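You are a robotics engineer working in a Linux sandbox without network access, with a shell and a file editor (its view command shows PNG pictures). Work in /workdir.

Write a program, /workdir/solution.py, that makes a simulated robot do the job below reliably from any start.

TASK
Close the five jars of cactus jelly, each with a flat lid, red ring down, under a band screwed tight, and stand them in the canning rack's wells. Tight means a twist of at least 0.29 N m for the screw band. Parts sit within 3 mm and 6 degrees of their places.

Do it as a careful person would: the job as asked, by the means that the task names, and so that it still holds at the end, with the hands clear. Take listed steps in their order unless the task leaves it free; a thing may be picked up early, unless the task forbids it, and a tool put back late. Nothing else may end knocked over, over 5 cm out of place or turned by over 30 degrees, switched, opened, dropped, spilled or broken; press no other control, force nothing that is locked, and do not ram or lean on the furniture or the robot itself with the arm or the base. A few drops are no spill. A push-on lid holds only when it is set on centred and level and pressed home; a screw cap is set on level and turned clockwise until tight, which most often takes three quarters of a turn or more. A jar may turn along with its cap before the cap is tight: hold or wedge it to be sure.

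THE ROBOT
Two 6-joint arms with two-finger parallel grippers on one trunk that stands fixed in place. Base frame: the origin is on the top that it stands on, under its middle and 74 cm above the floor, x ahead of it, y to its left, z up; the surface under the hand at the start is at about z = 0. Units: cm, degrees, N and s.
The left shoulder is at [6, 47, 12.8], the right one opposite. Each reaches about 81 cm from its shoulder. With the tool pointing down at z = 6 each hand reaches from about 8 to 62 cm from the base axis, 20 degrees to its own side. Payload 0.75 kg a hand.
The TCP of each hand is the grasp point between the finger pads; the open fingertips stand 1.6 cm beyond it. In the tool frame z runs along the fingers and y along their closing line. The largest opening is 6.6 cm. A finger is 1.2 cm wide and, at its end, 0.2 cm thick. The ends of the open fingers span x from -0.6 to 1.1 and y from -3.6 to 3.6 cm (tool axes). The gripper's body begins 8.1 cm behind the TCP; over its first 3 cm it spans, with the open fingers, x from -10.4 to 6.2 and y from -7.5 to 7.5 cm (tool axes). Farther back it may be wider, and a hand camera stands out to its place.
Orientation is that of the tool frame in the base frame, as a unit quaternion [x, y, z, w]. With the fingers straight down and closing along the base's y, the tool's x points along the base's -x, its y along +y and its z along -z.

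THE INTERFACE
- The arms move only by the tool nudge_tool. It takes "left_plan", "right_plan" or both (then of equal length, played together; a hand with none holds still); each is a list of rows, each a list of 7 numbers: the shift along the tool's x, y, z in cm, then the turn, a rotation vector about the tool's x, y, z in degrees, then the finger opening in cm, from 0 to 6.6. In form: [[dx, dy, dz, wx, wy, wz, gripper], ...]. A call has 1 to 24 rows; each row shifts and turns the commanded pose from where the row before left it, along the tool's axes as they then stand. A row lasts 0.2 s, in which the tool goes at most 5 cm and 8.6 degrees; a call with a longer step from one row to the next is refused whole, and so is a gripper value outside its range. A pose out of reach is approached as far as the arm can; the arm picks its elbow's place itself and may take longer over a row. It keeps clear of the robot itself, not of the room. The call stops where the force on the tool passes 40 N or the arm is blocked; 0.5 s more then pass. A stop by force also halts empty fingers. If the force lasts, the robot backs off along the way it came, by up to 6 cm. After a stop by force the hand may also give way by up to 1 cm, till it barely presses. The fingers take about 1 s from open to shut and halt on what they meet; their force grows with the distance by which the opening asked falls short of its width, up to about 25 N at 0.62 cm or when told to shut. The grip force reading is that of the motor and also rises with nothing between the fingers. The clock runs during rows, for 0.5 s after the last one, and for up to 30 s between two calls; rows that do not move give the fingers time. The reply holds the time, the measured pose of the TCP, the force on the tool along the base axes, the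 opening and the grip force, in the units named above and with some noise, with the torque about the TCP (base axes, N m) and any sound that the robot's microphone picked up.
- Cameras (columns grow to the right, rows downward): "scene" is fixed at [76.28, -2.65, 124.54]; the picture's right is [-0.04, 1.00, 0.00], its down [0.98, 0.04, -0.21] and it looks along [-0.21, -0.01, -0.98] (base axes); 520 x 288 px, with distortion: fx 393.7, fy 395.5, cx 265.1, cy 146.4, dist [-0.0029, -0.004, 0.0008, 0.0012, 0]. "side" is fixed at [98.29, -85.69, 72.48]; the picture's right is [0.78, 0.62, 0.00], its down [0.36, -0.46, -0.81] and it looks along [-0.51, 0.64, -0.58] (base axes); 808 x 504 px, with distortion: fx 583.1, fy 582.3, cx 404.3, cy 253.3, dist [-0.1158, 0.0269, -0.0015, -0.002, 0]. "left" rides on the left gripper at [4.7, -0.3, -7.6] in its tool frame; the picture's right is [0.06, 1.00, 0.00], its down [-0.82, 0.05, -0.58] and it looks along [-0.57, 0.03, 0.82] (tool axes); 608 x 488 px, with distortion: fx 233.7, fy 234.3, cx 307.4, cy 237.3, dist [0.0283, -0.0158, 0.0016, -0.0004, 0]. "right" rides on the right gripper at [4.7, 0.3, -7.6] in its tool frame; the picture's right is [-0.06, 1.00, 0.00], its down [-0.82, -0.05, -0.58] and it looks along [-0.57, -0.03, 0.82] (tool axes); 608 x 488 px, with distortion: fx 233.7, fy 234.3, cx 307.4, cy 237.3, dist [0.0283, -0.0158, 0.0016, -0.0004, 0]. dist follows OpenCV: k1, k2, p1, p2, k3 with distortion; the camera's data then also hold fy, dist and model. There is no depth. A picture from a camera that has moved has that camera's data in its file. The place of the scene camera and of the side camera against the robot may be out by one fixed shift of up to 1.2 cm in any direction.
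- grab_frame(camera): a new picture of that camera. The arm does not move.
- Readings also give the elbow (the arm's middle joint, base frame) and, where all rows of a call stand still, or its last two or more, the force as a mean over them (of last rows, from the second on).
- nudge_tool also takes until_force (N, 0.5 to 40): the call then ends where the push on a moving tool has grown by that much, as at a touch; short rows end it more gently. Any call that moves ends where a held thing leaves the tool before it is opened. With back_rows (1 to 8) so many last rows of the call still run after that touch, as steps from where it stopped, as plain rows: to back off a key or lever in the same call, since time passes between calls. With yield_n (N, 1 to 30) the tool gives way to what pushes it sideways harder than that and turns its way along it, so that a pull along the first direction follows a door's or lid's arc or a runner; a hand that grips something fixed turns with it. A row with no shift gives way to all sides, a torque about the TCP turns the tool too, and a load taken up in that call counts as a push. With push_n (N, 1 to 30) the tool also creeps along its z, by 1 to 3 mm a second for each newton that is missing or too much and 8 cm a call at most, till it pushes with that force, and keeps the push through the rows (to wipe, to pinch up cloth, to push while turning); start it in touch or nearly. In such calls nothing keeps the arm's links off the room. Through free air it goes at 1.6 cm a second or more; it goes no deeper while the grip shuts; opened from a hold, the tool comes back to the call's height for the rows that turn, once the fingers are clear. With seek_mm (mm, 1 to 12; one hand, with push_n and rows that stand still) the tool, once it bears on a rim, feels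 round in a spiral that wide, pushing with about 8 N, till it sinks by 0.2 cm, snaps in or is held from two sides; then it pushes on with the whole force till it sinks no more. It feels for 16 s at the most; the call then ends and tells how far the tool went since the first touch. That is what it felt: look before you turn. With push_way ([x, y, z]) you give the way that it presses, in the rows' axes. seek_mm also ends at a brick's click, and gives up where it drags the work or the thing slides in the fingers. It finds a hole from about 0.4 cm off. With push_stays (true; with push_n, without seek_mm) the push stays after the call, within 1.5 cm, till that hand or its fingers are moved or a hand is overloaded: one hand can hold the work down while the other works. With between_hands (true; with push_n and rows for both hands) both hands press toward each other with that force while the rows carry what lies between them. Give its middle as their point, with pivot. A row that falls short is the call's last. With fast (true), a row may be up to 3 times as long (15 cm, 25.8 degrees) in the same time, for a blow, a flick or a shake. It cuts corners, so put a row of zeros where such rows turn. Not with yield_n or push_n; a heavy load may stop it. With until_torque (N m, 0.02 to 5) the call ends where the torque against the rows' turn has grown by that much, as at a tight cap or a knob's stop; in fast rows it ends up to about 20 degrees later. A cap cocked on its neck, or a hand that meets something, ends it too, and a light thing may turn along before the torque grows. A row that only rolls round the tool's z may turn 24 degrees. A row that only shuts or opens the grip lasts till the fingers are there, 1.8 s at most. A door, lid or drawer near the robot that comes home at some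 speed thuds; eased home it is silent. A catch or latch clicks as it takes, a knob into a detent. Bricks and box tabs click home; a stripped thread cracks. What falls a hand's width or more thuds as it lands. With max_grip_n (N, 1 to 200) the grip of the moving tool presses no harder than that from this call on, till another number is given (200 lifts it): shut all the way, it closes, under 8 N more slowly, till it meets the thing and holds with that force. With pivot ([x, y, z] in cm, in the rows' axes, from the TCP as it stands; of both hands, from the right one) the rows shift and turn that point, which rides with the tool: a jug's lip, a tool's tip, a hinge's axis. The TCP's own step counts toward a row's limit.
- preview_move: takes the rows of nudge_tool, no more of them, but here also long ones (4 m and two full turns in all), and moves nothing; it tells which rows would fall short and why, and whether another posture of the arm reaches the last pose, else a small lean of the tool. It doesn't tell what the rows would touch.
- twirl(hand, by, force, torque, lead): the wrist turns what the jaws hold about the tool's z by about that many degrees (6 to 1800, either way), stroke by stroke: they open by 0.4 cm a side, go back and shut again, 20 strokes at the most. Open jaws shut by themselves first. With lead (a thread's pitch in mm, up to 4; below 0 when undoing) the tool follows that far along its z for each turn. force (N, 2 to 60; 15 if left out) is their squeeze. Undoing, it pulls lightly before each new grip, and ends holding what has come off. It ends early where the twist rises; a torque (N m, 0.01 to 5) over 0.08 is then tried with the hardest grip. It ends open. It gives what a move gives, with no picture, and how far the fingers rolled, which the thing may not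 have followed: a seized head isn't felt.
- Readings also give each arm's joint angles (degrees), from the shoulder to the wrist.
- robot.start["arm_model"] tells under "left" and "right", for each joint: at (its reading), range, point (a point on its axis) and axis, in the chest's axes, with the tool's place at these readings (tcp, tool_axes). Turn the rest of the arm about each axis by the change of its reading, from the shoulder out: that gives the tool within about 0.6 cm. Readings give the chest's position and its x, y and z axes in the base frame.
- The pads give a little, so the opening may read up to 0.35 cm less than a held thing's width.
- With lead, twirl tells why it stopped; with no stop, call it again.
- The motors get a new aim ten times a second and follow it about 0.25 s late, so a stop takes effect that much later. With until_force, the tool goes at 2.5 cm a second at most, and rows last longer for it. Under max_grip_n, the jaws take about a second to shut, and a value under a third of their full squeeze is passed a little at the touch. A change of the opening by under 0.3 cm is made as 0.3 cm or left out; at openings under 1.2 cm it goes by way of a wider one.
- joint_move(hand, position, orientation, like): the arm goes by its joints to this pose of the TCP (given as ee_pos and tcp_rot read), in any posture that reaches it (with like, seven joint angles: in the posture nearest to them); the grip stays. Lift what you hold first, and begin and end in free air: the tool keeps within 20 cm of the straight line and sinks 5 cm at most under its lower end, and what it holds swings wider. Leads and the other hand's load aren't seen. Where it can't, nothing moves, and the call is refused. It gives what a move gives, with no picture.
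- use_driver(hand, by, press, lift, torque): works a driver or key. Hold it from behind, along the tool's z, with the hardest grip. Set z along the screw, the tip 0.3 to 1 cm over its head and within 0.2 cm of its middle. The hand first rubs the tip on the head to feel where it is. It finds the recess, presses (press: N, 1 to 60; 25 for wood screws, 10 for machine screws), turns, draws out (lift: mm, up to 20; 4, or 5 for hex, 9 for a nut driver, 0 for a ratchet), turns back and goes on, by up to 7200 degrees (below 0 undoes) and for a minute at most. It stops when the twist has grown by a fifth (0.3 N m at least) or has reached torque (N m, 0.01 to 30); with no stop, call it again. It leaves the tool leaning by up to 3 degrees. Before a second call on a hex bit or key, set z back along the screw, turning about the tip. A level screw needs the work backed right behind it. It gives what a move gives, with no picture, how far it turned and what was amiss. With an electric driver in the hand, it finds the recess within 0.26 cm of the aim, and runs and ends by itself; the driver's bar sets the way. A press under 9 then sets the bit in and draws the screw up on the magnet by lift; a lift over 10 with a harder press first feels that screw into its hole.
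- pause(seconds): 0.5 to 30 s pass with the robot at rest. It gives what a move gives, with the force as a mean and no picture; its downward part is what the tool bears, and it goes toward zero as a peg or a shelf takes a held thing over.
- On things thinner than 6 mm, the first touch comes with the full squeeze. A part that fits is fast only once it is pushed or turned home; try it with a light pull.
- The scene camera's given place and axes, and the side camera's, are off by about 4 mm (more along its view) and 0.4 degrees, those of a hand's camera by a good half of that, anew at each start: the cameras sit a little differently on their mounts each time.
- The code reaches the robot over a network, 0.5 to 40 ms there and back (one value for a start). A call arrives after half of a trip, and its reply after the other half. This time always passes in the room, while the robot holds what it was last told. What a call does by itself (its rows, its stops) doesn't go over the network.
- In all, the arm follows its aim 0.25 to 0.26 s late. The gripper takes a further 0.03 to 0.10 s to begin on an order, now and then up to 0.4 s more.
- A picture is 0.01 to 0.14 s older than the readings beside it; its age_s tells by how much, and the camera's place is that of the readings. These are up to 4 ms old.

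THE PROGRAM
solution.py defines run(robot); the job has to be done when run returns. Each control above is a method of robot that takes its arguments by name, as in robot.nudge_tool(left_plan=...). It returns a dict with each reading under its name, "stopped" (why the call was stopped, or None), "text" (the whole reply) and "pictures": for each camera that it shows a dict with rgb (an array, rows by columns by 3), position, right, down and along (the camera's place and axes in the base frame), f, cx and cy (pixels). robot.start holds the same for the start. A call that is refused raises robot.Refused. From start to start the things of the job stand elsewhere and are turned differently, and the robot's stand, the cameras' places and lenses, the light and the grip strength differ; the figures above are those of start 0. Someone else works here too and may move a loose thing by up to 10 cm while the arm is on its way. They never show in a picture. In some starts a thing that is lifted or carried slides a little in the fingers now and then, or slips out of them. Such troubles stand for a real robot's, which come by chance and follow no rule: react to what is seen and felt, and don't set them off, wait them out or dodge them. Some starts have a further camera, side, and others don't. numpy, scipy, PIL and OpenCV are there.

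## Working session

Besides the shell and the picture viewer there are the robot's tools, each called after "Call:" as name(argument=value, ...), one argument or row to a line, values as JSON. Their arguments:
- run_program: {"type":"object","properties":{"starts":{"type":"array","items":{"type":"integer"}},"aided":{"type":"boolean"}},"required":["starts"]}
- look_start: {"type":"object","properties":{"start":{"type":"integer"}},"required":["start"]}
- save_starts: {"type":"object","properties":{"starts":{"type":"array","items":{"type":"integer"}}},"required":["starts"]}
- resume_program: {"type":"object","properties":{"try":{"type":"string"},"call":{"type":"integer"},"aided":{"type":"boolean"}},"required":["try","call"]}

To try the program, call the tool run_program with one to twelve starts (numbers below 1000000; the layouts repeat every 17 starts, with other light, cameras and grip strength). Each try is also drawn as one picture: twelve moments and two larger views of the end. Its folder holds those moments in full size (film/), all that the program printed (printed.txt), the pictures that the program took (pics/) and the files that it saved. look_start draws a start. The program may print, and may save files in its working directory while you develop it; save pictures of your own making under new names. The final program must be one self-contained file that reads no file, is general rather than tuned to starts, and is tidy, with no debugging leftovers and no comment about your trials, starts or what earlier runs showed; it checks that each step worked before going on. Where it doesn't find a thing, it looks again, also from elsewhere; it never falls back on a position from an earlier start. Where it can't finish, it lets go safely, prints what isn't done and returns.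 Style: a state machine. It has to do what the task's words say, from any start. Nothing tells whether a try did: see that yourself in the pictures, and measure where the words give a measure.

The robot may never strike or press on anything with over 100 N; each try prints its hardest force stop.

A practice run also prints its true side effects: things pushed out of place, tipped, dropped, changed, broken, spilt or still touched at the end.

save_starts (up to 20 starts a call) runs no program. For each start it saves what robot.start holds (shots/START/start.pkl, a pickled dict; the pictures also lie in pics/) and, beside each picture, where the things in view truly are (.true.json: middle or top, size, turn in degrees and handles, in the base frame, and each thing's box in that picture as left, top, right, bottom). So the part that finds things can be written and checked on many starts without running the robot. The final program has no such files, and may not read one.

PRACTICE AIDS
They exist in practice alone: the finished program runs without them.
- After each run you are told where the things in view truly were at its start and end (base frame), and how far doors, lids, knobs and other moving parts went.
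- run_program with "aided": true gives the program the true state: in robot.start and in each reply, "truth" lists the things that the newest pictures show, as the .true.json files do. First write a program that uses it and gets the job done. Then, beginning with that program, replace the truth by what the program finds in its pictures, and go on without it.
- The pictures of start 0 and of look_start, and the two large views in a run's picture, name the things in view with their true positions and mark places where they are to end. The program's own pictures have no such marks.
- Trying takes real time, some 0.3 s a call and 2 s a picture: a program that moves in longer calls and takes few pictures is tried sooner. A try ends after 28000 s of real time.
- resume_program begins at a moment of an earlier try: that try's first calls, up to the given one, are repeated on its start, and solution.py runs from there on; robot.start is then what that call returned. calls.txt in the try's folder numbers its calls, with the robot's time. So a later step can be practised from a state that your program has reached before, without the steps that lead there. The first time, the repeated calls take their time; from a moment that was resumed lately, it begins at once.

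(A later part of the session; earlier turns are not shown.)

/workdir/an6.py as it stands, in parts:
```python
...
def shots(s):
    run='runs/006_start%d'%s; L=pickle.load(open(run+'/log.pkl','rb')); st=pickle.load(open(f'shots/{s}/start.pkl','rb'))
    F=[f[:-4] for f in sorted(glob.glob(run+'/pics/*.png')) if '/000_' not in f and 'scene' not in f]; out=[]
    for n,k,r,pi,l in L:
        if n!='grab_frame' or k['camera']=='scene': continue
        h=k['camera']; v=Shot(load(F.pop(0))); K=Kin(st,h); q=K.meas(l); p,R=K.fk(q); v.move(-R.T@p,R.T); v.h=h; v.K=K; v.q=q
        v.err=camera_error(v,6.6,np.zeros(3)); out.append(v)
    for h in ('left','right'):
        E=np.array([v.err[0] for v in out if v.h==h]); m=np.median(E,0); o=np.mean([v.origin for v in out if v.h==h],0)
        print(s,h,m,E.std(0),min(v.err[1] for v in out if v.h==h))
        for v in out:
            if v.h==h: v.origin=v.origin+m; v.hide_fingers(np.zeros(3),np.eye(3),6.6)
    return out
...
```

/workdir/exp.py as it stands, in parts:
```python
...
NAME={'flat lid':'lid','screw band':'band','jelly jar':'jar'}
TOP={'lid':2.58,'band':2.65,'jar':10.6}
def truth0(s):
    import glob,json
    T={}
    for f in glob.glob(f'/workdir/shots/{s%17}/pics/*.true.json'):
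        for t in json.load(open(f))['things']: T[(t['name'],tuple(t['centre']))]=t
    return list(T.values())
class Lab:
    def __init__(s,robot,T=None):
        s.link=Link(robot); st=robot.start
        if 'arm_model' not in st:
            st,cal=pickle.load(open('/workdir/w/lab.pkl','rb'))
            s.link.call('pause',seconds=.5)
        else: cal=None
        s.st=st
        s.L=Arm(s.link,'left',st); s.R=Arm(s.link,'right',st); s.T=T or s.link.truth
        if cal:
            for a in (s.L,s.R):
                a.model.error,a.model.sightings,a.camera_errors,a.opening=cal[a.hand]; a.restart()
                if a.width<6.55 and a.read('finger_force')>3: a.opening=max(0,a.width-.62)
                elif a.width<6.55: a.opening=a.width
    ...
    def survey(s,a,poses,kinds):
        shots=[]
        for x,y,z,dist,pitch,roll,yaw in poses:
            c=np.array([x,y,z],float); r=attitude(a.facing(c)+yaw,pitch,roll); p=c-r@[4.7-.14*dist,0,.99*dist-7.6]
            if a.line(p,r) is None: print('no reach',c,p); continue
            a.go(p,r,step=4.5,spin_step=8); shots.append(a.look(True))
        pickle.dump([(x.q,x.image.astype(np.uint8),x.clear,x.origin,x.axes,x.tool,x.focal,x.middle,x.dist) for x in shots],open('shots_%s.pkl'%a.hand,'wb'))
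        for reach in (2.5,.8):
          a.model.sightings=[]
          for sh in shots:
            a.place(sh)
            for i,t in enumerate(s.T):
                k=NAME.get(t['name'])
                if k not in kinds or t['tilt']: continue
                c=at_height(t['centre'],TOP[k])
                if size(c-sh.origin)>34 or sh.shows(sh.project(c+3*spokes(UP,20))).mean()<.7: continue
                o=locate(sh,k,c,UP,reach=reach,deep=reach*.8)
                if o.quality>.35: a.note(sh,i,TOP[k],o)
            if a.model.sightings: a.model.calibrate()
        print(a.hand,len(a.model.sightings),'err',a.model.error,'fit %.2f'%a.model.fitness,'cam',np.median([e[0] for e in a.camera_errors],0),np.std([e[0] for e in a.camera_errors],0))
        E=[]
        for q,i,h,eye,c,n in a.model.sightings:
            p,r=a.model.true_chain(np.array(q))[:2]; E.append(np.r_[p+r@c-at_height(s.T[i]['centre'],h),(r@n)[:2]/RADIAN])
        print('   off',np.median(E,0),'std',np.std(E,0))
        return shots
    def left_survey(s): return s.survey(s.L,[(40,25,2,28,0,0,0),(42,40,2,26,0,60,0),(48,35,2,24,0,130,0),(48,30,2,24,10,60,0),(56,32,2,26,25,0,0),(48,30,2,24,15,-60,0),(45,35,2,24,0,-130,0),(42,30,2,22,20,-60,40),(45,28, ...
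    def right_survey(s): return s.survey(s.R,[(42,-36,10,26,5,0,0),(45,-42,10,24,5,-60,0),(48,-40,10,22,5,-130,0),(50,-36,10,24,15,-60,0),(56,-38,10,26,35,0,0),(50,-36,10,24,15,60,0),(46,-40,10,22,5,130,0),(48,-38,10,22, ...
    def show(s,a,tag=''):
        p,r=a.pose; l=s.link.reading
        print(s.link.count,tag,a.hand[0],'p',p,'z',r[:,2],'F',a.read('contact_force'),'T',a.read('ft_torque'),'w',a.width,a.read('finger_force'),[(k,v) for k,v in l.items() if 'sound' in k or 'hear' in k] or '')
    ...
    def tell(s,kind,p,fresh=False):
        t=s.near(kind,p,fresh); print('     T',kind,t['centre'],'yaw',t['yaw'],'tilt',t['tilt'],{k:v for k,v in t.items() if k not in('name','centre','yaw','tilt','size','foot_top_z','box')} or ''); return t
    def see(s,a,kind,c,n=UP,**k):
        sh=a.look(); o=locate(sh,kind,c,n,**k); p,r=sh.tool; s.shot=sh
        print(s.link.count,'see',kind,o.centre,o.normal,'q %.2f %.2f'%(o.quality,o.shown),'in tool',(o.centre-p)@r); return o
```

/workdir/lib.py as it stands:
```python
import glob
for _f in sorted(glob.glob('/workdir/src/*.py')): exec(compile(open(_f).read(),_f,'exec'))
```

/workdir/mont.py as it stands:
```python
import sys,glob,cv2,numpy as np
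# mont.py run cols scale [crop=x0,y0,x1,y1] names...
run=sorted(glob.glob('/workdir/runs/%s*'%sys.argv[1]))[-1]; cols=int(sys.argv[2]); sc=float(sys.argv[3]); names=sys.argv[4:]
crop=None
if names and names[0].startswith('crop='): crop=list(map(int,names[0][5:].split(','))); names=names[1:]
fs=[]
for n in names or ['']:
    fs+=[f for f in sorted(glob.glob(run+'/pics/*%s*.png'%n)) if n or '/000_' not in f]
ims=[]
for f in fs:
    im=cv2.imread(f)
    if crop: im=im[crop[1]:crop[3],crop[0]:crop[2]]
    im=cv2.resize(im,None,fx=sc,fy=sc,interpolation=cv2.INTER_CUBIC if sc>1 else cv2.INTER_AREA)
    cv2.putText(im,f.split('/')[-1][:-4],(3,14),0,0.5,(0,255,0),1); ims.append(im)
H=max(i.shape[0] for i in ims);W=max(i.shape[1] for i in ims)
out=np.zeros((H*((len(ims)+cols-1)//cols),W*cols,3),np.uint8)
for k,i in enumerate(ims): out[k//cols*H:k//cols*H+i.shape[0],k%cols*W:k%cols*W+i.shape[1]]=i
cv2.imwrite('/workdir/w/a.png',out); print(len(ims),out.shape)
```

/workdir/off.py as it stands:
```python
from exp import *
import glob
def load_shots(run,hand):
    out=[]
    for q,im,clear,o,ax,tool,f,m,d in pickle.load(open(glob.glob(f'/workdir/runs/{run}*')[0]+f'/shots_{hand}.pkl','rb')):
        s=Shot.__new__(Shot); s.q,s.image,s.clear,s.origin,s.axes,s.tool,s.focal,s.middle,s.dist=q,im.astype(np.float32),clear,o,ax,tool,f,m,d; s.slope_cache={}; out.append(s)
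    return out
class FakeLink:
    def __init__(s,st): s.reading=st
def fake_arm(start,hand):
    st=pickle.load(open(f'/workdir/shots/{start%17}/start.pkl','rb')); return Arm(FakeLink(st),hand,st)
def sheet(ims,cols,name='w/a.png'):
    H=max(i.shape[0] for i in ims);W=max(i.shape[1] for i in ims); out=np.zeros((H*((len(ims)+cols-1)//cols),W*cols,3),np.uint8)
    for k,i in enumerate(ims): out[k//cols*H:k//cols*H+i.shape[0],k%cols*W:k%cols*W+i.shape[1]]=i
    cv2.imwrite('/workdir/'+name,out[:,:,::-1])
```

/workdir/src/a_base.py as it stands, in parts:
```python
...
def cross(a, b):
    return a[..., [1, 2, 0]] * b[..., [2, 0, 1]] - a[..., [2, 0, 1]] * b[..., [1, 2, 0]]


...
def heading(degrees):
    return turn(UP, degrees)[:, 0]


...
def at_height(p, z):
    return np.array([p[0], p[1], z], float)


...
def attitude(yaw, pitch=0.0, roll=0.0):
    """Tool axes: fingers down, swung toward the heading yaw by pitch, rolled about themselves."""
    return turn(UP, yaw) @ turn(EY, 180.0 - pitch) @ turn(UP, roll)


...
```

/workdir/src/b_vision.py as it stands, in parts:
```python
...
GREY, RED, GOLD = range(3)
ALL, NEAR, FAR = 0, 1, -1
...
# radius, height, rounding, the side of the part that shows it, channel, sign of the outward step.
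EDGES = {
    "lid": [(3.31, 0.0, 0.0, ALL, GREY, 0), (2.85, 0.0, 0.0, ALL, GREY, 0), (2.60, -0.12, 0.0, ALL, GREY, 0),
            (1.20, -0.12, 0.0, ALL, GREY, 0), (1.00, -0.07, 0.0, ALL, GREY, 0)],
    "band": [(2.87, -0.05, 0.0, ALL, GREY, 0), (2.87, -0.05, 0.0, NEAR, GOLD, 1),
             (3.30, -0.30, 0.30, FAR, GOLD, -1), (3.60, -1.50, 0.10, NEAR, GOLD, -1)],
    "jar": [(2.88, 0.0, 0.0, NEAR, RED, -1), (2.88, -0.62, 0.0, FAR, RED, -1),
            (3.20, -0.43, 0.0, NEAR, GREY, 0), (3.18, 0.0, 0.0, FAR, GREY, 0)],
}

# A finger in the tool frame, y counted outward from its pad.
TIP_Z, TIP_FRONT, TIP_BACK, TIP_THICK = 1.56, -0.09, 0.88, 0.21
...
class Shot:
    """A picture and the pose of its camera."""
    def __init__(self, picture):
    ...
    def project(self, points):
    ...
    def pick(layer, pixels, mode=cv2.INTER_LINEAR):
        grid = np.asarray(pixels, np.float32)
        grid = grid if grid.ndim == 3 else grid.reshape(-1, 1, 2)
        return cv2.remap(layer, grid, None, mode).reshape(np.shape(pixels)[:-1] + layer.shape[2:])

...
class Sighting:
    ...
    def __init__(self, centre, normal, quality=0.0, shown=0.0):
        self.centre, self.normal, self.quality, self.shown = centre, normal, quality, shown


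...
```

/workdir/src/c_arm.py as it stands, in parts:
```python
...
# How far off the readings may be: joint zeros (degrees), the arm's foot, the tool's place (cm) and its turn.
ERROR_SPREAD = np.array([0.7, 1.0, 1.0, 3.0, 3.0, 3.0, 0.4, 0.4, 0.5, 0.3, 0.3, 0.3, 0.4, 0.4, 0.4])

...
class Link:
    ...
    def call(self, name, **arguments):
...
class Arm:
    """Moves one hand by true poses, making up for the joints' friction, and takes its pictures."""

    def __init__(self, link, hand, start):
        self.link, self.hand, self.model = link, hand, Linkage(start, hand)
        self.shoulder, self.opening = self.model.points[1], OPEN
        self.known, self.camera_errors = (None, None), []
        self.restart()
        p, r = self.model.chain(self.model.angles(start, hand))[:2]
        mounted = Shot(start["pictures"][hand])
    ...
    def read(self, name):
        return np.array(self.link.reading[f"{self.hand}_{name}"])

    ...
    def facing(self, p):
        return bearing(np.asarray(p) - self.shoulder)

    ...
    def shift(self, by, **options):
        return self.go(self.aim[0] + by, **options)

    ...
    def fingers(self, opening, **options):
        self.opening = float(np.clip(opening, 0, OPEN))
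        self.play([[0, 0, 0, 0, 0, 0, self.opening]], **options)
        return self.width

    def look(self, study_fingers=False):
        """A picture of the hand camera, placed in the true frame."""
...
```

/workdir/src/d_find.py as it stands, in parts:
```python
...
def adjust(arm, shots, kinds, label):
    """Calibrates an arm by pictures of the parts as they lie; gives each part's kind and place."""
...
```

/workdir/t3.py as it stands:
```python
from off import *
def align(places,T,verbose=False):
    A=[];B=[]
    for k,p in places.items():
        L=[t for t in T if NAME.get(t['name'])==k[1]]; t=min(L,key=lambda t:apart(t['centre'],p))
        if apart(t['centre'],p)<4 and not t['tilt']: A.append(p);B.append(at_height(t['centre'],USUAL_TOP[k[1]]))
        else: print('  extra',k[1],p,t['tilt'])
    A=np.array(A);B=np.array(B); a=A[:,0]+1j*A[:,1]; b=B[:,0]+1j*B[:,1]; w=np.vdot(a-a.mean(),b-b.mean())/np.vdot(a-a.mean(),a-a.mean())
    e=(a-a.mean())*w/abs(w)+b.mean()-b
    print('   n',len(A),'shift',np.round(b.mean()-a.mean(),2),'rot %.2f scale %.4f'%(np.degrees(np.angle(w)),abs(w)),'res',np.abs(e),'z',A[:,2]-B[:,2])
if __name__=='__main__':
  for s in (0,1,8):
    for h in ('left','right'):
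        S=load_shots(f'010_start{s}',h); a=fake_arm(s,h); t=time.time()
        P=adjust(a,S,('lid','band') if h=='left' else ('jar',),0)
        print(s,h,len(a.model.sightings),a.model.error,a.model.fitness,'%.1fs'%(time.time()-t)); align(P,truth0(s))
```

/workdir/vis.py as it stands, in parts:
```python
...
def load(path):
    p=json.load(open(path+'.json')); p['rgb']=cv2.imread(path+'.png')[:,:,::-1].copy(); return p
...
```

```bash
cd /workdir && python - <<'EOF'
p='src/b_vision.py'; s=open(p).read()
a=s.index('EDGES = {'); b=s.index('# A finger in the tool frame')
s=s[:a]+'''EDGES = {
    "lid": [(3.36, -0.03, 0.0, ALL, GREY, 0), (2.86, 0.0, 0.0, ALL, GREY, 0), (2.57, -0.08, 0.0, ALL, GREY, 0),
            (1.22, -0.08, 0.0, ALL, GREY, 0), (0.97, -0.06, 0.0, ALL, GREY, 0)],
    "band": [(2.81, 0.0, 0.0, ALL, GREY, 0), (2.80, -0.05, 0.0, NEAR, GOLD, 1),
             (3.29, -0.17, 0.30, FAR, GOLD, -1), (3.53, -1.42, 0.10, NEAR, GOLD, -1)],
    "jar": [(2.82, 0.0, 0.0, NEAR, RED, -1), (2.83, -0.70, 0.0, FAR, RED, -1),
            (3.20, -0.54, 0.0, NEAR, GREY, 0), (3.20, 0.0, 0.0, FAR, GREY, 0)],
}

'''+s[b:]
open(p,'w').write(s)
s=open('exp.py').read()
a=s.index('        for reach in (2.5,.8):'); b=s.index('    def left_survey')
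s=s[:a]+'''        P=adjust(a,shots,kinds,0); print(a.hand,len(a.model.sightings),a.model.error,a.model.fitness); return P
'''+s[b:]
s=s.replace("TOP={'lid':2.58,'band':2.65,'jar':10.6}\n","")
s=s.replace("if 'arm_model' not in st:\n            st,cal","if 'arm_model' not in st or saved:\n            st,cal").replace("def __init__(s,robot,T=None):","def __init__(s,robot,T=None,saved=False):")
s=s.replace("a.model.error,a.model.sightings,a.camera_errors,a.opening=cal[a.hand]","a.model.error,a.model.sightings,a.camera_errors,a.opening=cal[a.hand]")
open('exp.py','w').write(s)
EOF
python t3.py; cat > t5.py <<'EOF'
from off import *
cal={}
for h,cam in (('left',[-.12,-.11,.3]),('right',[-.08,.02,.325])):
    S=load_shots('010_start0',h); a=fake_arm(0,h); P=adjust(a,S,('lid','band') if h=='left' else ('jar',),0)
    cal[h]=(a.model.error,a.model.sightings,[(np.array(cam),1)],6.6); print([(k[1],v.round(2)) for k,v in P.items()])
pickle.dump((pickle.load(open('shots/0/start.pkl','rb')),cal),open('w/lab.pkl','wb'))
EOF
python t5.py
```

```text
0 left 48 [-0.04  0.7  -0.43 -0.07  0.   -0.33 -0.    0.    0.33  0.1   0.08 -0.11 -0.07  0.02  0.01] [0.23 0.31 0.25 0.22 0.32] 4.5s
  extra band [32.75 51.3   2.63] 12
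   n 9 shift (0.02-0.16j) rot 0.02 scale 0.9988 res [0.11 0.04 0.07 0.09 0.04 0.04 0.02 0.03 0.01] z [ 0.04  0.01 -0.02 -0.    0.01  0.04 -0.04 -0.05  0.  ]
0 right 23 [-0.01 -0.06  0.06 -2.44 -0.77  2.76 -0.    0.    0.05  0.07 -0.09 -0.04 -0.01 -0.23  0.05] [0.15 0.13 0.21 0.1  0.08] 2.3s
   n 4 shift (-0.31+0.86j) rot 0.94 scale 0.9958 res [0.06 0.1  0.07 0.04] z [ 0.01 -0.    0.   -0.01]
1 left 48 [-1.1   0.85 -0.25 -2.79 -2.07 -0.57 -0.   -0.    0.32 -0.17  0.   -0.28 -0.13  0.03  0.01] [0.35 0.38 0.44 0.5  0.46] 4.2s
  extra band [42.72 49.17  2.66] 14
   n 10 shift (-1.56-1.86j) rot -2.04 scale 1.0018 res [0.09 0.08 0.08 0.15 0.1  0.02 0.03 0.16 0.06 0.17] z [ 0.04 -0.   -0.02  0.01 -0.02 -0.02  0.01 -0.02  0.01 -0.01]
1 right 26 [-0.02  0.23  0.07 -1.09  1.1  -1.35 -0.   -0.    0.33 -0.02  0.12 -0.02 -0.13 -0.08 -0.02] [0.23 0.37 0.39 0.19 0.15] 2.4s
   n 5 shift (0.31+0.22j) rot 0.09 scale 0.9944 res [0.02 0.07 0.03 0.12 0.11] z [-0.02 -0.01  0.06  0.01 -0.04]
8 left 49 [-0.19  0.68 -0.29  2.   -1.09 -0.13 -0.    0.    0.38  0.06 -0.15 -0.2   0.06  0.01  0.  ] [0.25 0.27 0.29 0.38 0.31] 4.2s
   n 12 shift (-0.11+0.65j) rot 0.41 scale 1.0025 res [0.03 0.13 0.11 0.12 0.22 0.04 0.13 0.07 0.1  0.03 0.57 0.06] z [ 0.05 -0.01  0.01 -0.03 -0.11  0.02  0.01  0.02 -0.   -0.    0.01  0.  ]
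8 right 28 [ 0.02 -0.01  0.34 -4.85 -1.47 -1.96  0.   -0.    0.14 -0.18 -0.01  0.04  0.08 -0.39 -0.03] [0.12 0.16 0.2  0.06 0.09] 2.1s
   n 8 shift (-0.59+1.88j) rot 1.48 scale 1.0008 res [0.03 0.06 0.04 0.04 0.03 0.04 0.09 0.07] z [-0.02  0.04 -0.   -0.04 -0.   -0.01 -0.    0.02]
[('band', array([37.13, 17.27,  2.69])), ('band', array([35.57, 28.4 ,  2.66])), ('band', array([48.46, 44.38,  2.63])), ('lid', array([48.27, 22.43,  2.58])), ('band', array([37.37, 38.2 ,  2.66])), ('lid', array([59.46, 48.37,  2.62])), ('lid', array([59.27, 27.55,  2.54])), ('band', array([32.75, 51.3 ,  2.63])), ('lid', array([59.15, 17.17,  2.53])), ('lid', array([59.38, 37.96,  2.58]))]
[('jar', array([ 46.12, -32.13,  10.61])), ('jar', array([ 56.42, -28.52,  10.6 ])), ('jar', array([ 35.25, -35.41,  10.6 ])), ('jar', array([ 60.94, -48.26,  10.59]))]
```

```bash
cd /workdir && sed -i 's/ERROR_SPREAD = np.array(\[0.7, 1.0, 1.0, 3.0, 3.0, 3.0, 0.4, 0.4, 0.5,/ERROR_SPREAD = np.array([0.01, 1.0, 1.0, 3.0, 3.0, 3.0, 0.01, 0.01, 0.5,/' src/c_arm.py && python t5.py >/dev/null && cat > t6.py <<'EOF'
from off import *
import sys
ims=[]
for s in map(int,sys.argv[1:]):
    st=pickle.load(open(f'shots/{s}/start.pkl','rb')); sh=Shot(st['pictures']['scene']); k=4.5
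    x,y=np.meshgrid(np.arange(5,80,1/k),np.arange(-70,62,1/k),indexing='ij'); im=sh.pick(sh.image,sh.project(np.dstack([x,y,0*x+1]))).astype(np.uint8).copy()
    f=lambda p:(int((p[1]+70)*k),int((p[0]-5)*k))
    for c,col in (((6,47),(0,255,0)),((6,-47),(0,0,255))):
        for r in (55,72): cv2.circle(im,f(c),int(r*k),col,1)
    for t in truth0(s): cv2.circle(im,f(t['centre']),int(t['size'][0]/2*k),(255,0,0) if t['tilt'] else (0,255,255),1)
    cv2.putText(im,str(s),(5,20),0,.7,(0,255,0),2); ims.append(im)
sheet(ims,3)
EOF
python t6.py 0 1 2 3 4 5 6 7 8 9 10 11
```

```text
(no output)
```

View /workdir/w/a.png

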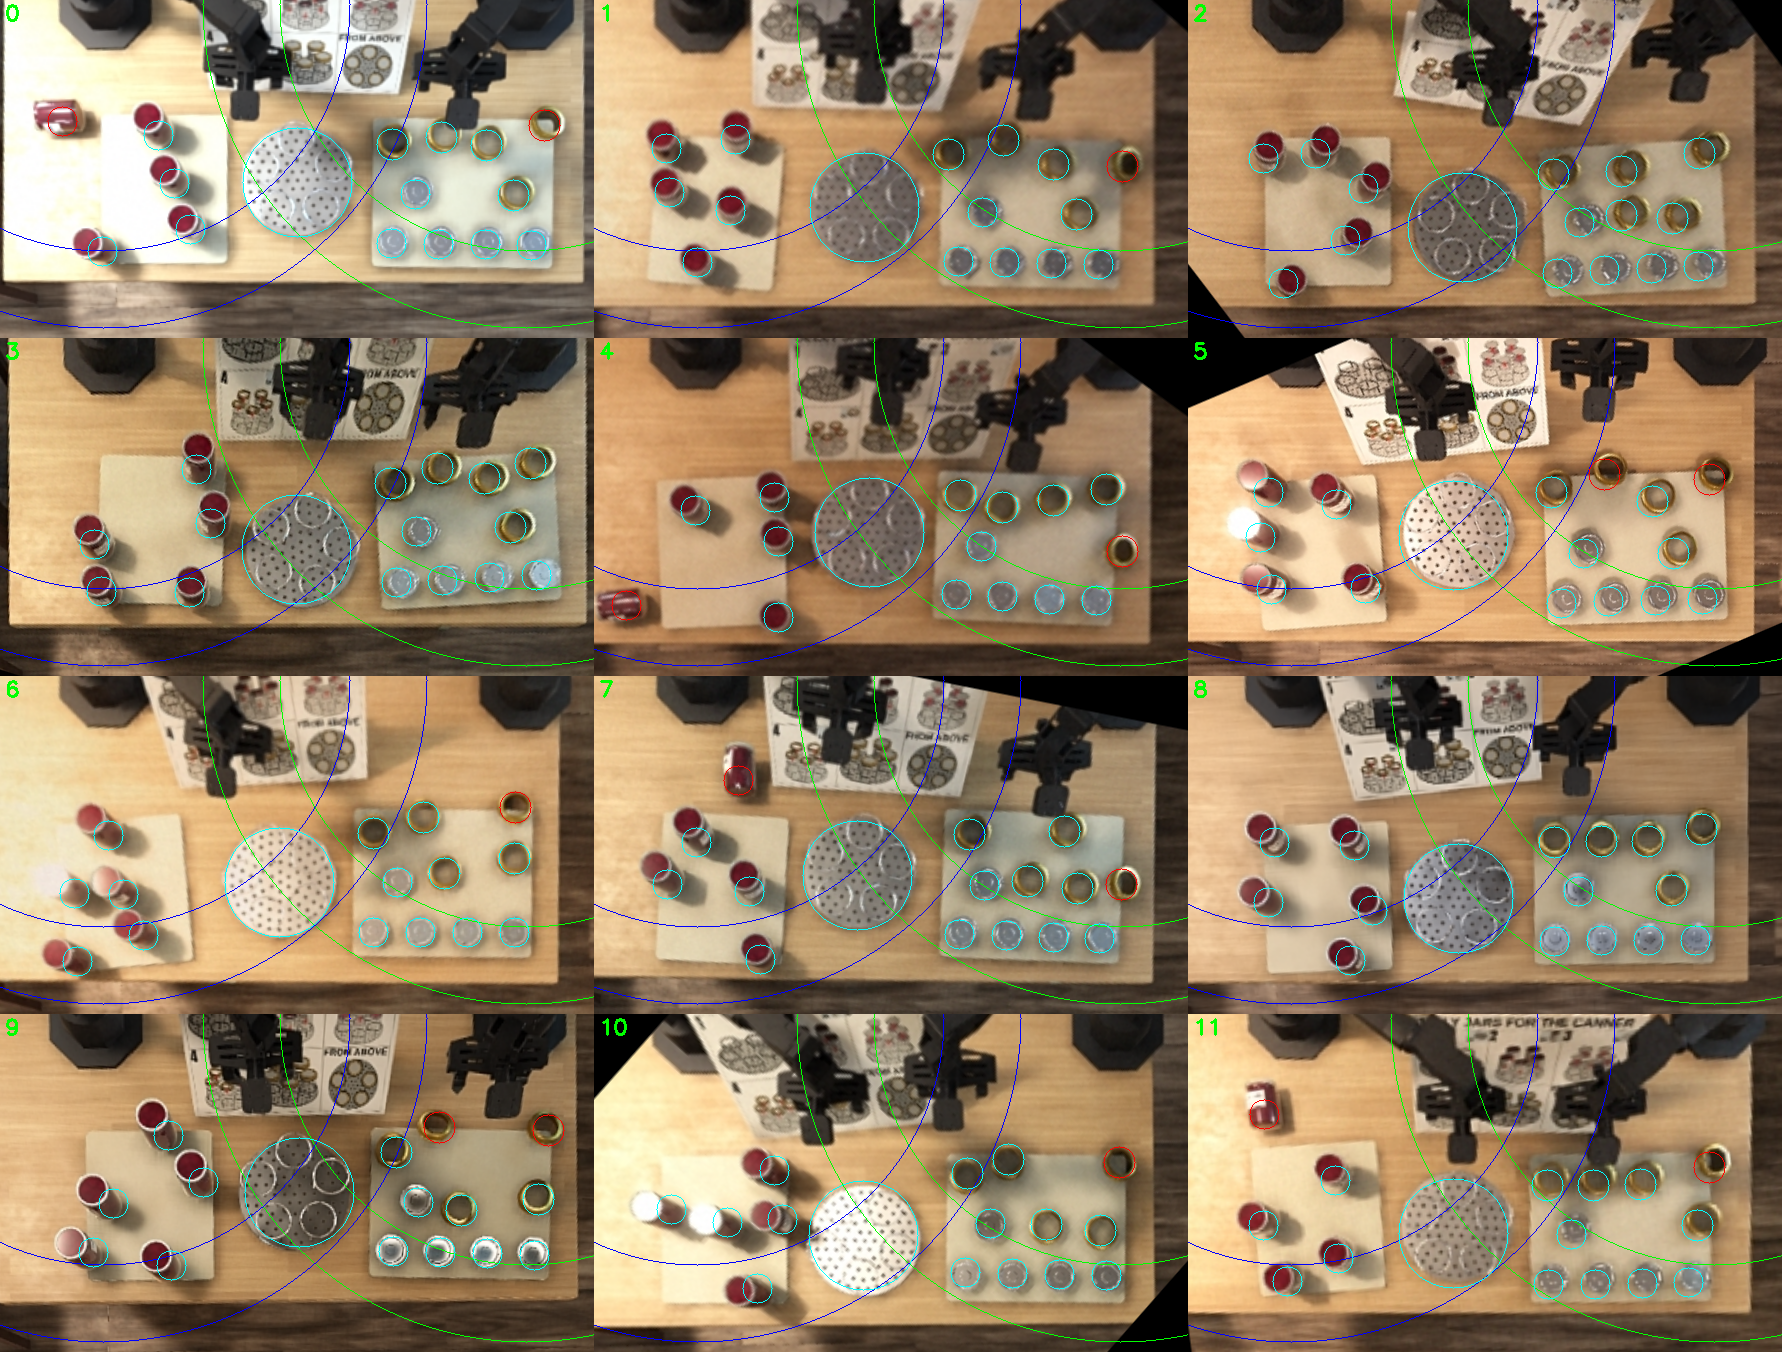

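```bash
cd /workdir && cat >> exp.py <<'EOF'
CORNER=np.array([TIP_FRONT,0,TIP_Z])
def put(a,pt,c,r,**k):
    "tool point pt to world c"
    return a.go(np.array(c,float)-r@pt,r,point=np.array(pt,float),**k)
def view(a,c,r,dist):
    return put(a,[4.7-.14*dist,0,.99*dist-7.6],c,r,step=4.5)
def side(b,name='side'): b.link.call('grab_frame',camera=name)
EOF
cat > solution.py <<'EOF'
import sys; sys.path.insert(0,'/workdir')
from exp import *
def run(robot):
    b=Lab(robot,saved=True); a=b.R
    c=np.array([35.25,-35.4,10.6])
    a.go([30,-36,24],attitude(20))
    for pitch,h,push in ((45,7,.4),(35,5,.4),(60,6,.4)):
        yaw=a.facing(c); r=attitude(yaw,pitch); f=heading(yaw)
        view(a,c,attitude(yaw,25),17); c=b.see(a,'jar',c,reach=2).centre; c[2]=10.6
        g=at_height(c,1+h)-.82*f
        put(a,CORNER,g-3*f+5*UP,r); put(a,CORNER,g-1.2*f,r,exact=.08); b.show(a,'pre')
        put(a,CORNER,g+push*f,r,step=.4); b.show(a,'pushed'); b.tell('jar',c[:2],True)
        a.fingers(5.8); b.show(a,'closed'); 
        a.shift(2.5*UP,step=.8); b.show(a,'lifted'); b.tell('jar',c[:2],True); a.look()
        b.link.call('pause',seconds=10); b.show(a,'held'); 
        a.shift(5*cross(UP,f)*-1); a.shift(5*cross(UP,f)); b.show(a,'moved'); b.tell('jar',c[:2],True)
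        a.shift(-2.6*UP,step=.6); b.show(a,'down'); a.fingers(6.6); a.shift(-2*f,step=1); t=b.tell('jar',c[:2],True); a.shift(-1*f+8*UP)
        if t['tilt']>5: break
        c=np.array(t['centre'])+[.25,-.6,4.8]
EOF
```

```text
(no output)
```

Call:
run_program(
  starts=[0],
  aided=true,
)

```text
start 0: the program ran to its end; ended at 94 s after 71 calls; force stops 0; side effects: none; picture: runs/011_start0/film.png
truly, at the start (base frame, cm): canning rack middle [45.5, -4.0, 1.9], turned 92.0 degrees; jelly jar middle [60.8, -47.2, 5.8], turned -63.0 degrees; flat lid middle [59.2, 17.0, 2.4], turned 89.0 degrees; jelly jar middle [55.9, -27.6, 5.8], turned 163.0 degrees; flat lid middle [59.3, 27.4, 2.4], turned 89.0 degrees; jelly jar middle [45.8, -31.3, 5.8], turned 0.0 degrees; flat lid middle [59.4, 37.8, 2.4], turned 89.0 degrees; jelly jar middle [32.1, -56.2, 3.4], turned 2.0 degrees; flat lid middle [59.5, 48.2, 2.4], turned 89.0 degrees; jelly jar middle [35.0, -34.8, 5.8], turned -8.0 degrees; flat lid middle [48.2, 22.3, 2.4], turned 89.0 degrees; screw band middle [37.2, 17.2, 1.8], turned 89.0 degrees; screw band middle [35.6, 28.2, 1.8], turned -80.0 degrees; screw band middle [37.4, 38.0, 1.8], turned 89.0 degrees; screw band middle [32.9, 51.1, 1.5], turned 91.0 degrees; screw band middle [48.4, 44.2, 1.8], turned 45.0 degrees
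truly, at the end (base frame, cm): canning rack middle [45.5, -4.0, 1.9], turned 92.0 degrees; jelly jar middle [60.8, -47.2, 5.8], turned -63.0 degrees; flat lid middle [59.2, 17.0, 2.4], turned 89.0 degrees; jelly jar middle [56.0, -27.6, 5.8], turned 163.0 degrees; flat lid middle [59.3, 27.4, 2.4], turned 89.0 degrees; jelly jar middle [45.8, -31.3, 5.8], turned 0.0 degrees; flat lid middle [59.4, 37.8, 2.4], turned 89.0 degrees; jelly jar middle [32.1, -56.2, 3.4], turned 2.0 degrees; flat lid middle [59.5, 48.2, 2.4], turned 89.0 degrees; jelly jar middle [27.1, -35.5, 5.8], turned -12.0 degrees; flat lid middle [48.2, 22.3, 2.4], turned 89.0 degrees; screw band middle [37.2, 17.2, 1.8], turned 89.0 degrees; screw band middle [35.6, 28.2, 1.8], turned -80.0 degrees; screw band middle [37.4, 38.0, 1.8], turned 89.0 degrees; screw band middle [32.9, 51.1, 1.5], turned 91.0 degrees; screw band middle [48.4, 44.2, 1.8], turned 45.0 degrees
F [ 2.3  2.1 -8.5] T [ 0.07 -0.06 -0.06] w 6.54 24.0 
20 moved r p [ 33.82 -36.22  11.79] z [ 0.67  0.26 -0.7 ] F [ 6.1  0.9 -3.7] T [0.02 0.01 0.  ] w 6.54 23.9 
     T jar [35.5, -34.8, 8.8] yaw -18.0 tilt 1 
22 down r p [ 33.79 -35.69   8.85] z [ 0.65  0.27 -0.71] F [-0.2 -1.1 -0.1] T [-0.12  0.22  0.02] w 6.54 24.2 
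     T jar [35.3, -34.4, 5.8] yaw -16.0 tilt 0 
28 see jar [ 35.58 -35.05  10.6 ] [-0.02 -0.    1.  ] q 0.91 1.00 in tool [2.01 0.18 9.05]
32 pre r p [ 32.78 -36.25   7.23] z [ 0.54  0.22 -0.81] F [-2.3 -1.4  0.2] T [ 0.03 -0.08  0.01] w 6.6 0.1 
33 pushed r p [ 34.24 -35.54   6.98] z [ 0.52  0.21 -0.83] F [-6.6 -4.   0.4] T [-0.09  0.11  0.04] w 6.6 0.1 
     T jar [35.6, -34.1, 5.8] yaw -11.0 tilt 0 
35 closed r p [ 34.24 -35.49   6.99] z [ 0.52  0.21 -0.83] F [-3.8 -3.5 -0.6] T [0.02 0.16 0.07] w 6.54 23.9 
36 lifted r p [ 34.03 -35.8    9.58] z [ 0.52  0.21 -0.83] F [  1.1   0.7 -10.4] T [-0.02 -0.04  0.05] w 6.54 24.4 
     T jar [35.4, -34.4, 8.4] yaw -11.0 tilt 0 
39 held r p [ 34.21 -35.75   9.86] z [ 0.53  0.21 -0.82] F [ 0.5  0.8 -7.6] T [-0.02  0.08  0.01] w 6.54 24.6 
41 moved r p [ 34.37 -35.5   10.02] z [ 0.54  0.22 -0.81] F [ 7.2  1.2 -4. ] T [-0.09  0.2   0.04] w 6.54 24.5 
     T jar [35.7, -34.1, 8.9] yaw -11.0 tilt 1 
43 down r p [ 34.4  -35.59   6.97] z [ 0.53  0.22 -0.82] F [-0.6 -1.1 -0.5] T [-0.01  0.1   0.06] w 6.54 24.0 
     T jar [35.1, -34.3, 5.8] yaw -13.0 tilt 0 
49 see jar [ 35.37 -34.99  10.66] [-0.01 -0.    1.  ] q 0.90 1.00 in tool [2.08 0.19 8.97]
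56 pre r p [ 32.37 -36.48   7.94] z [ 0.81  0.32 -0.5 ] F [ 1.9 -1.6 -5.9] T [ 0.05 -0.05  0.03] w 6.6 0.0 
57 pushed r p [ 33.61 -35.7    7.67] z [ 0.8   0.33 -0.5 ] F [-8.  -3.5  4.8] T [ 0.    0.07 -0.01] w 6.6 0.1 
     T jar [35.3, -34.2, 5.9] yaw -12.0 tilt 1 
59 closed r p [ 33.7  -35.64   7.69] z [ 0.8   0.33 -0.5 ] F [-7.  -5.1  3.6] T [ 0.11 -0.03  0.01] w 6.54 23.4 
60 lifted r p [ 33.47 -35.85   9.79] z [ 0.8   0.33 -0.51] F [  1.1   0.  -11. ] T [ 0.05 -0.04 -0.04] w 6.54 23.9 
     T jar [35.1, -34.4, 8.0] yaw -12.0 tilt 2 
63 held r p [ 33.61 -35.81  10.09] z [ 0.8   0.33 -0.5 ] F [  1.4   0.8 -10.2] T [ 0.04  0.01 -0.06] w 6.54 23.7 
65 moved r p [ 33.7  -35.52  10.32] z [ 0.8   0.34 -0.5 ] F [ 6.9  1.2 -6.4] T [-0.02  0.15 -0.01] w 6.54 23.4 
     T jar [35.3, -34.0, 8.5] yaw -11.0 tilt 3 
67 down r p [ 33.93 -35.74   7.79] z [ 0.81  0.33 -0.49] F [-1.1 -0.1  5. ] T [-0.02  0.14  0.09] w 6.54 22.8 
     T jar [33.6, -35.1, 5.9] yaw -12.0 tilt 2
```

```bash
cd /workdir && head -12 runs/011_start0/printed.txt; python mont.py 011 4 1.6 crop=230,130,480,380 side; cp w/a.png w/b.png; python mont.py 011 3 0.7 right;  python -c "
import cv2,numpy as np
a=cv2.imread('w/b.png');b=cv2.imread('w/a.png');W=max(a.shape[1],b.shape[1])
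cv2.imwrite('w/a.png',np.vstack([np.pad(x,((0,0),(0,W-x.shape[1]),(0,0))) for x in (a[:800],b[342:])]))"
```

```text
4 see jar [ 35.26 -35.47  10.56] [-0.02 -0.01  1.  ] q 0.91 1.00 in tool [ 1.96 -0.33  9.34]
11 pre r p [ 32.35 -36.6    9.39] z [ 0.67  0.27 -0.7 ] F [ 3.6  3.7 -2.5] T [ 0.06 -0.05 -0.04] w 6.6 0.0 
12 pushed r p [ 33.72 -35.9    8.84] z [ 0.65  0.26 -0.71] F [-6.6  0.4  0.9] T [0.1  0.04 0.07] w 6.6 0.0 
     T jar [35.3, -34.5, 5.8] yaw -17.0 tilt 0 
14 closed r p [ 33.75 -35.9    8.86] z [ 0.65  0.27 -0.71] F [-4.8 -0.2  2. ] T [ 0.01  0.12 -0.01] w 6.54 24.6 
15 lifted r p [ 33.39 -36.48  11.01] z [ 0.64  0.25 -0.72] F [  1.    1.7 -11.5] T [ 0.04 -0.07 -0.04] w 6.54 23.9 
     T jar [35.0, -35.1, 8.0] yaw -18.0 tilt 0 
18 held r p [ 33.54 -36.47  11.31] z [ 0.65  0.25 -0.72] F [ 2.3  2.1 -8.5] T [ 0.07 -0.06 -0.06] w 6.54 24.0 
20 moved r p [ 33.82 -36.22  11.79] z [ 0.67  0.26 -0.7 ] F [ 6.1  0.9 -3.7] T [0.02 0.01 0.  ] w 6.54 23.9 
     T jar [35.5, -34.8, 8.8] yaw -18.0 tilt 1 
22 down r p [ 33.79 -35.69   8.85] z [ 0.65  0.27 -0.71] F [-0.2 -1.1 -0.1] T [-0.12  0.22  0.02] w 6.54 24.2 
     T jar [35.3, -34.4, 5.8] yaw -16.0 tilt 0 
13 (1600, 1600, 3)
7 (1026, 1278, 3)
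```

View /workdir/w/a.png

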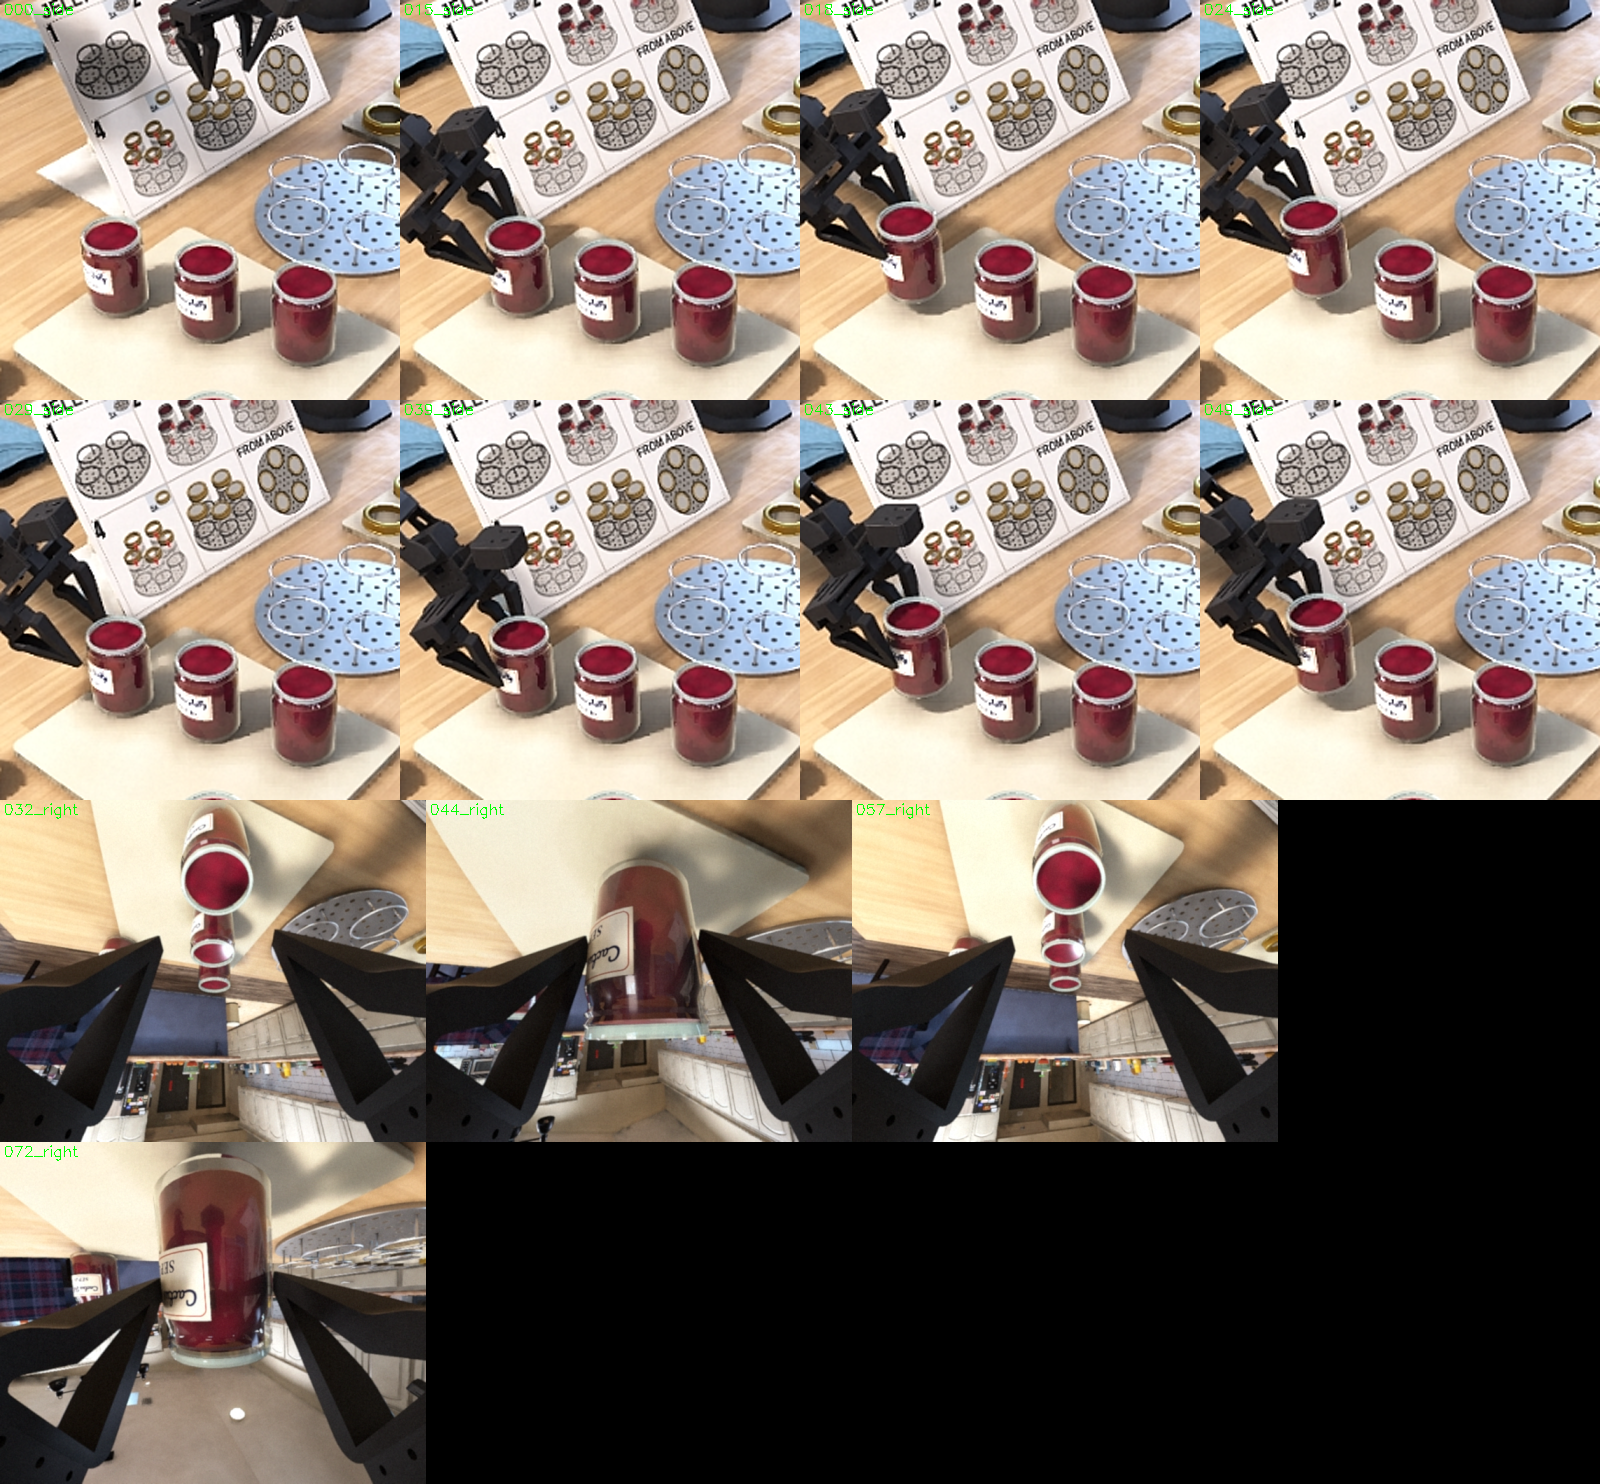

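```bash
cd /workdir && cat > solution.py <<'EOF'
import sys; sys.path.insert(0,'/workdir')
from exp import *
def run(robot):
    b=Lab(robot,saved=True); a=b.L
    c=np.array([35.57,28.4,2.65])
    for off in (1.55,1.8,2.1,2.4,2.7):
        yaw=a.facing(c); r=attitude(yaw,20); f=heading(yaw)
        put(a,CORNER,at_height(c,6)-off*f,r); o=b.see(a,'band',c,reach=2.5); c=o.centre
        g=at_height(c,1.5)-off*f
        put(a,CORNER,g-.6*f+.3*UP,r,step=1.5);put(a,CORNER,g,r,exact=.06); b.see(a,'band',c,reach=.6)
        w=2*np.sqrt(3.6**2-off**2); a.fingers(w-.7); b.show(a,'closed %.2f'%w); o=b.see(a,'band',c,reach=1)
        a.shift(2.5*UP,step=.8); b.link.call('pause',seconds=5); b.show(a,'lifted'); b.see(a,'band',c+2.5*UP,reach=1,lean=10)
        a.shift(-2.5*UP,step=.6); a.fingers(6.6); a.shift(-.7*f+.3*UP,step=1); a.shift(4*UP); t=b.tell('band',c[:2],True)
        c=at_height(t['centre'],2.65)
EOF
```

```text
(no output)
```

Call:
run_program(
  starts=[0],
  aided=true,
)

```text
start 0: the program ran to its end; ended at 102 s after 101 calls; force stops 1, the hardest at 56 N; side effects: none; picture: runs/012_start0/film.png
truly, at the start (base frame, cm): canning rack middle [45.5, -4.0, 1.9], turned 92.0 degrees; jelly jar middle [60.8, -47.2, 5.8], turned -63.0 degrees; flat lid middle [59.2, 17.0, 2.4], turned 89.0 degrees; jelly jar middle [55.9, -27.6, 5.8], turned 163.0 degrees; flat lid middle [59.3, 27.4, 2.4], turned 89.0 degrees; jelly jar middle [45.8, -31.3, 5.8], turned 0.0 degrees; flat lid middle [59.4, 37.8, 2.4], turned 89.0 degrees; jelly jar middle [32.1, -56.2, 3.4], turned 2.0 degrees; flat lid middle [59.5, 48.2, 2.4], turned 89.0 degrees; jelly jar middle [35.0, -34.8, 5.8], turned -8.0 degrees; flat lid middle [48.2, 22.3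, 2.4], turned 89.0 degrees; screw band middle [37.2, 17.2, 1.8], turned 89.0 degrees; screw band middle [35.6, 28.2, 1.8], turned -80.0 degrees; screw band middle [37.4, 38.0, 1.8], turned 89.0 degrees; screw band middle [32.9, 51.1, 1.5], turned 91.0 degrees; screw band middle [48.4, 44.2, 1.8], turned 45.0 degrees
truly, at the end (base frame, cm): canning rack middle [45.5, -4.0, 1.9], turned 92.0 degrees; jelly jar middle [60.8, -47.2, 5.8], turned -63.0 degrees; flat lid middle [59.2, 17.0, 2.4], turned 89.0 degrees; jelly jar middle [55.9, -27.6, 5.8], turned 163.0 degrees; flat lid middle [59.3, 27.4, 2.4], turned 89.0 degrees; jelly jar middle [45.8, -31.3, 5.8], turned 0.0 degrees; flat lid middle [59.4, 37.8, 2.4], turned 89.0 degrees; jelly jar middle [32.1, -56.2, 3.4], turned 2.0 degrees; flat lid middle [59.5, 48.2, 2.4], turned 89.0 degrees; jelly jar middle [35.0, -34.8, 5.8], turned -8.0 degrees; flat lid middle [48.3, 22.3, 2.4], turned 89.0 degrees; screw band middle [37.2, 17.2, 1.8], turned 89.0 degrees; screw band middle [38.6, 25.6, 1.8], turned -74.0 degrees; screw band middle [37.4, 38.0, 1.8], turned 89.0 degrees; screw band middle [32.9, 51.1, 1.5], turned 91.0 degrees; screw band middle [48.5, 44.2, 1.8], turned 45.0 degrees
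 6.24 l p [34.27 28.73  3.06] z [ 0.29 -0.18 -0.94] F [-2.1 -2.7  8.2] T [-0.19  0.28  0.16] w 5.55 1.4 
33 see band [36.78 27.07  2.8 ] [0.02 0.   1.  ] q 0.59 0.91 in tool [-2.74  0.04  1.31]
35 lifted l p [34.39 29.36  5.4 ] z [ 0.29 -0.17 -0.94] F [ 1.2 -1.1 -4.6] T [-0.03 -0.06  0.04] w 5.49 0.0 
36 see band [35.9  28.23  4.09] [ 0.04 -0.08  1.  ] q 0.27 0.90 in tool [-1.37 -0.08  1.92]
  ! 37 stopped in row 6 (left hand): the force on the tool passed its limit at 56 N (the readings are from after the stop); the commanded pose is now the measured one {}
     T band [37.0, 26.9, 1.8] yaw -75.0 tilt 0 
43 see band [36.98 27.03  2.78] [0.01 0.   1.  ] q 0.72 1.00 in tool [-1.08  0.07  5.1 ]
51 see band [36.89 27.12  2.81] [0.02 0.01 1.  ] q 0.60 0.99 in tool [-2.27  0.14  1.1 ]
52 closed 5.85 l p [34.75 28.38  3.04] z [ 0.28 -0.18 -0.94] F [-1.3  0.9 -1.9] T [-0.14 -0.04  0.12] w 5.19 0.2 
53 see band [37.38 26.55  2.81] [0.02 0.01 1.  ] q 0.58 0.89 in tool [-2.96  0.02  1.35]
55 lifted l p [34.91 28.41  5.61] z [ 0.29 -0.19 -0.94] F [ 1.4 -0.8 -4.8] T [-0.05 -0.08 -0.04] w 5.19 0.1 
56 see band [37.32 26.75  3.31] [-0.04 -0.03  1.  ] q 0.46 0.90 in tool [-1.94 -0.01  3.23]
     T band [37.6, 26.3, 1.8] yaw -77.0 tilt 0 
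63 see band [37.58 26.45  2.79] [0.01 0.01 1.  ] q 0.74 1.00 in tool [-1.38  0.06  5.18]
71 see band [37.52 26.45  2.77] [0.01 0.01 1.  ] q 0.55 1.00 in tool [-2.63  0.05  1.28]
72 closed 5.37 l p [35.2  28.18  3.03] z [ 0.29 -0.19 -0.94] F [-0.9  1.2  0.8] T [-0.11 -0.03  0.  ] w 4.71 0.0 
73 see band [38.01 26.18  2.79] [0.02 0.   1.  ] q 0.58 0.85 in tool [-3.2  -0.06  1.48]
75 lifted l p [35.11 28.05  5.48] z [ 0.29 -0.19 -0.94] F [ 1.6  1.  -4.5] T [-0.06 -0.08 -0.05] w 4.71 0.0 
76 see band [38.   25.85  4.76] [0.01 0.02 1.  ] q 0.12 0.85 in tool [-3.19 -0.19  1.95]
     T band [38.1, 26.0, 1.8] yaw -75.0 tilt 0 
83 see band [38.08 26.12  2.78] [0.01 0.01 1.  ] q 0.76 1.00 in tool [-1.62  0.26  5.36]
91 see band [38.03 26.13  2.8 ] [0.01 0.   1.  ] q 0.59 1.00 in tool [-3.    0.06  1.36]
92 closed 4.76 l p [35.39 27.92  3.07] z [ 0.28 -0.18 -0.94] F [-1.8  0.3  0.1] T [-0.06 -0.05  0.05] w 4.11 0.0 
93 see band [38.38 25.85  2.78] [0.01 0.   1.  ] q 0.55 0.81 in tool [-3.36  0.02  1.53]
95 lifted l p [35.55 27.84  5.7 ] z [ 0.29 -0.19 -0.94] F [ 0.9  0.2 -3.6] T [-0.01 -0.11 -0.07] w 4.11 0.1 
96 see band [37.82 26.18  4.09] [-0.13  0.09  0.99] q 0.39 0.69 in tool [-2.09 -0.08  2.57]
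     T band [38.6, 25.6, 1.8] yaw -74.0 tilt 0
```

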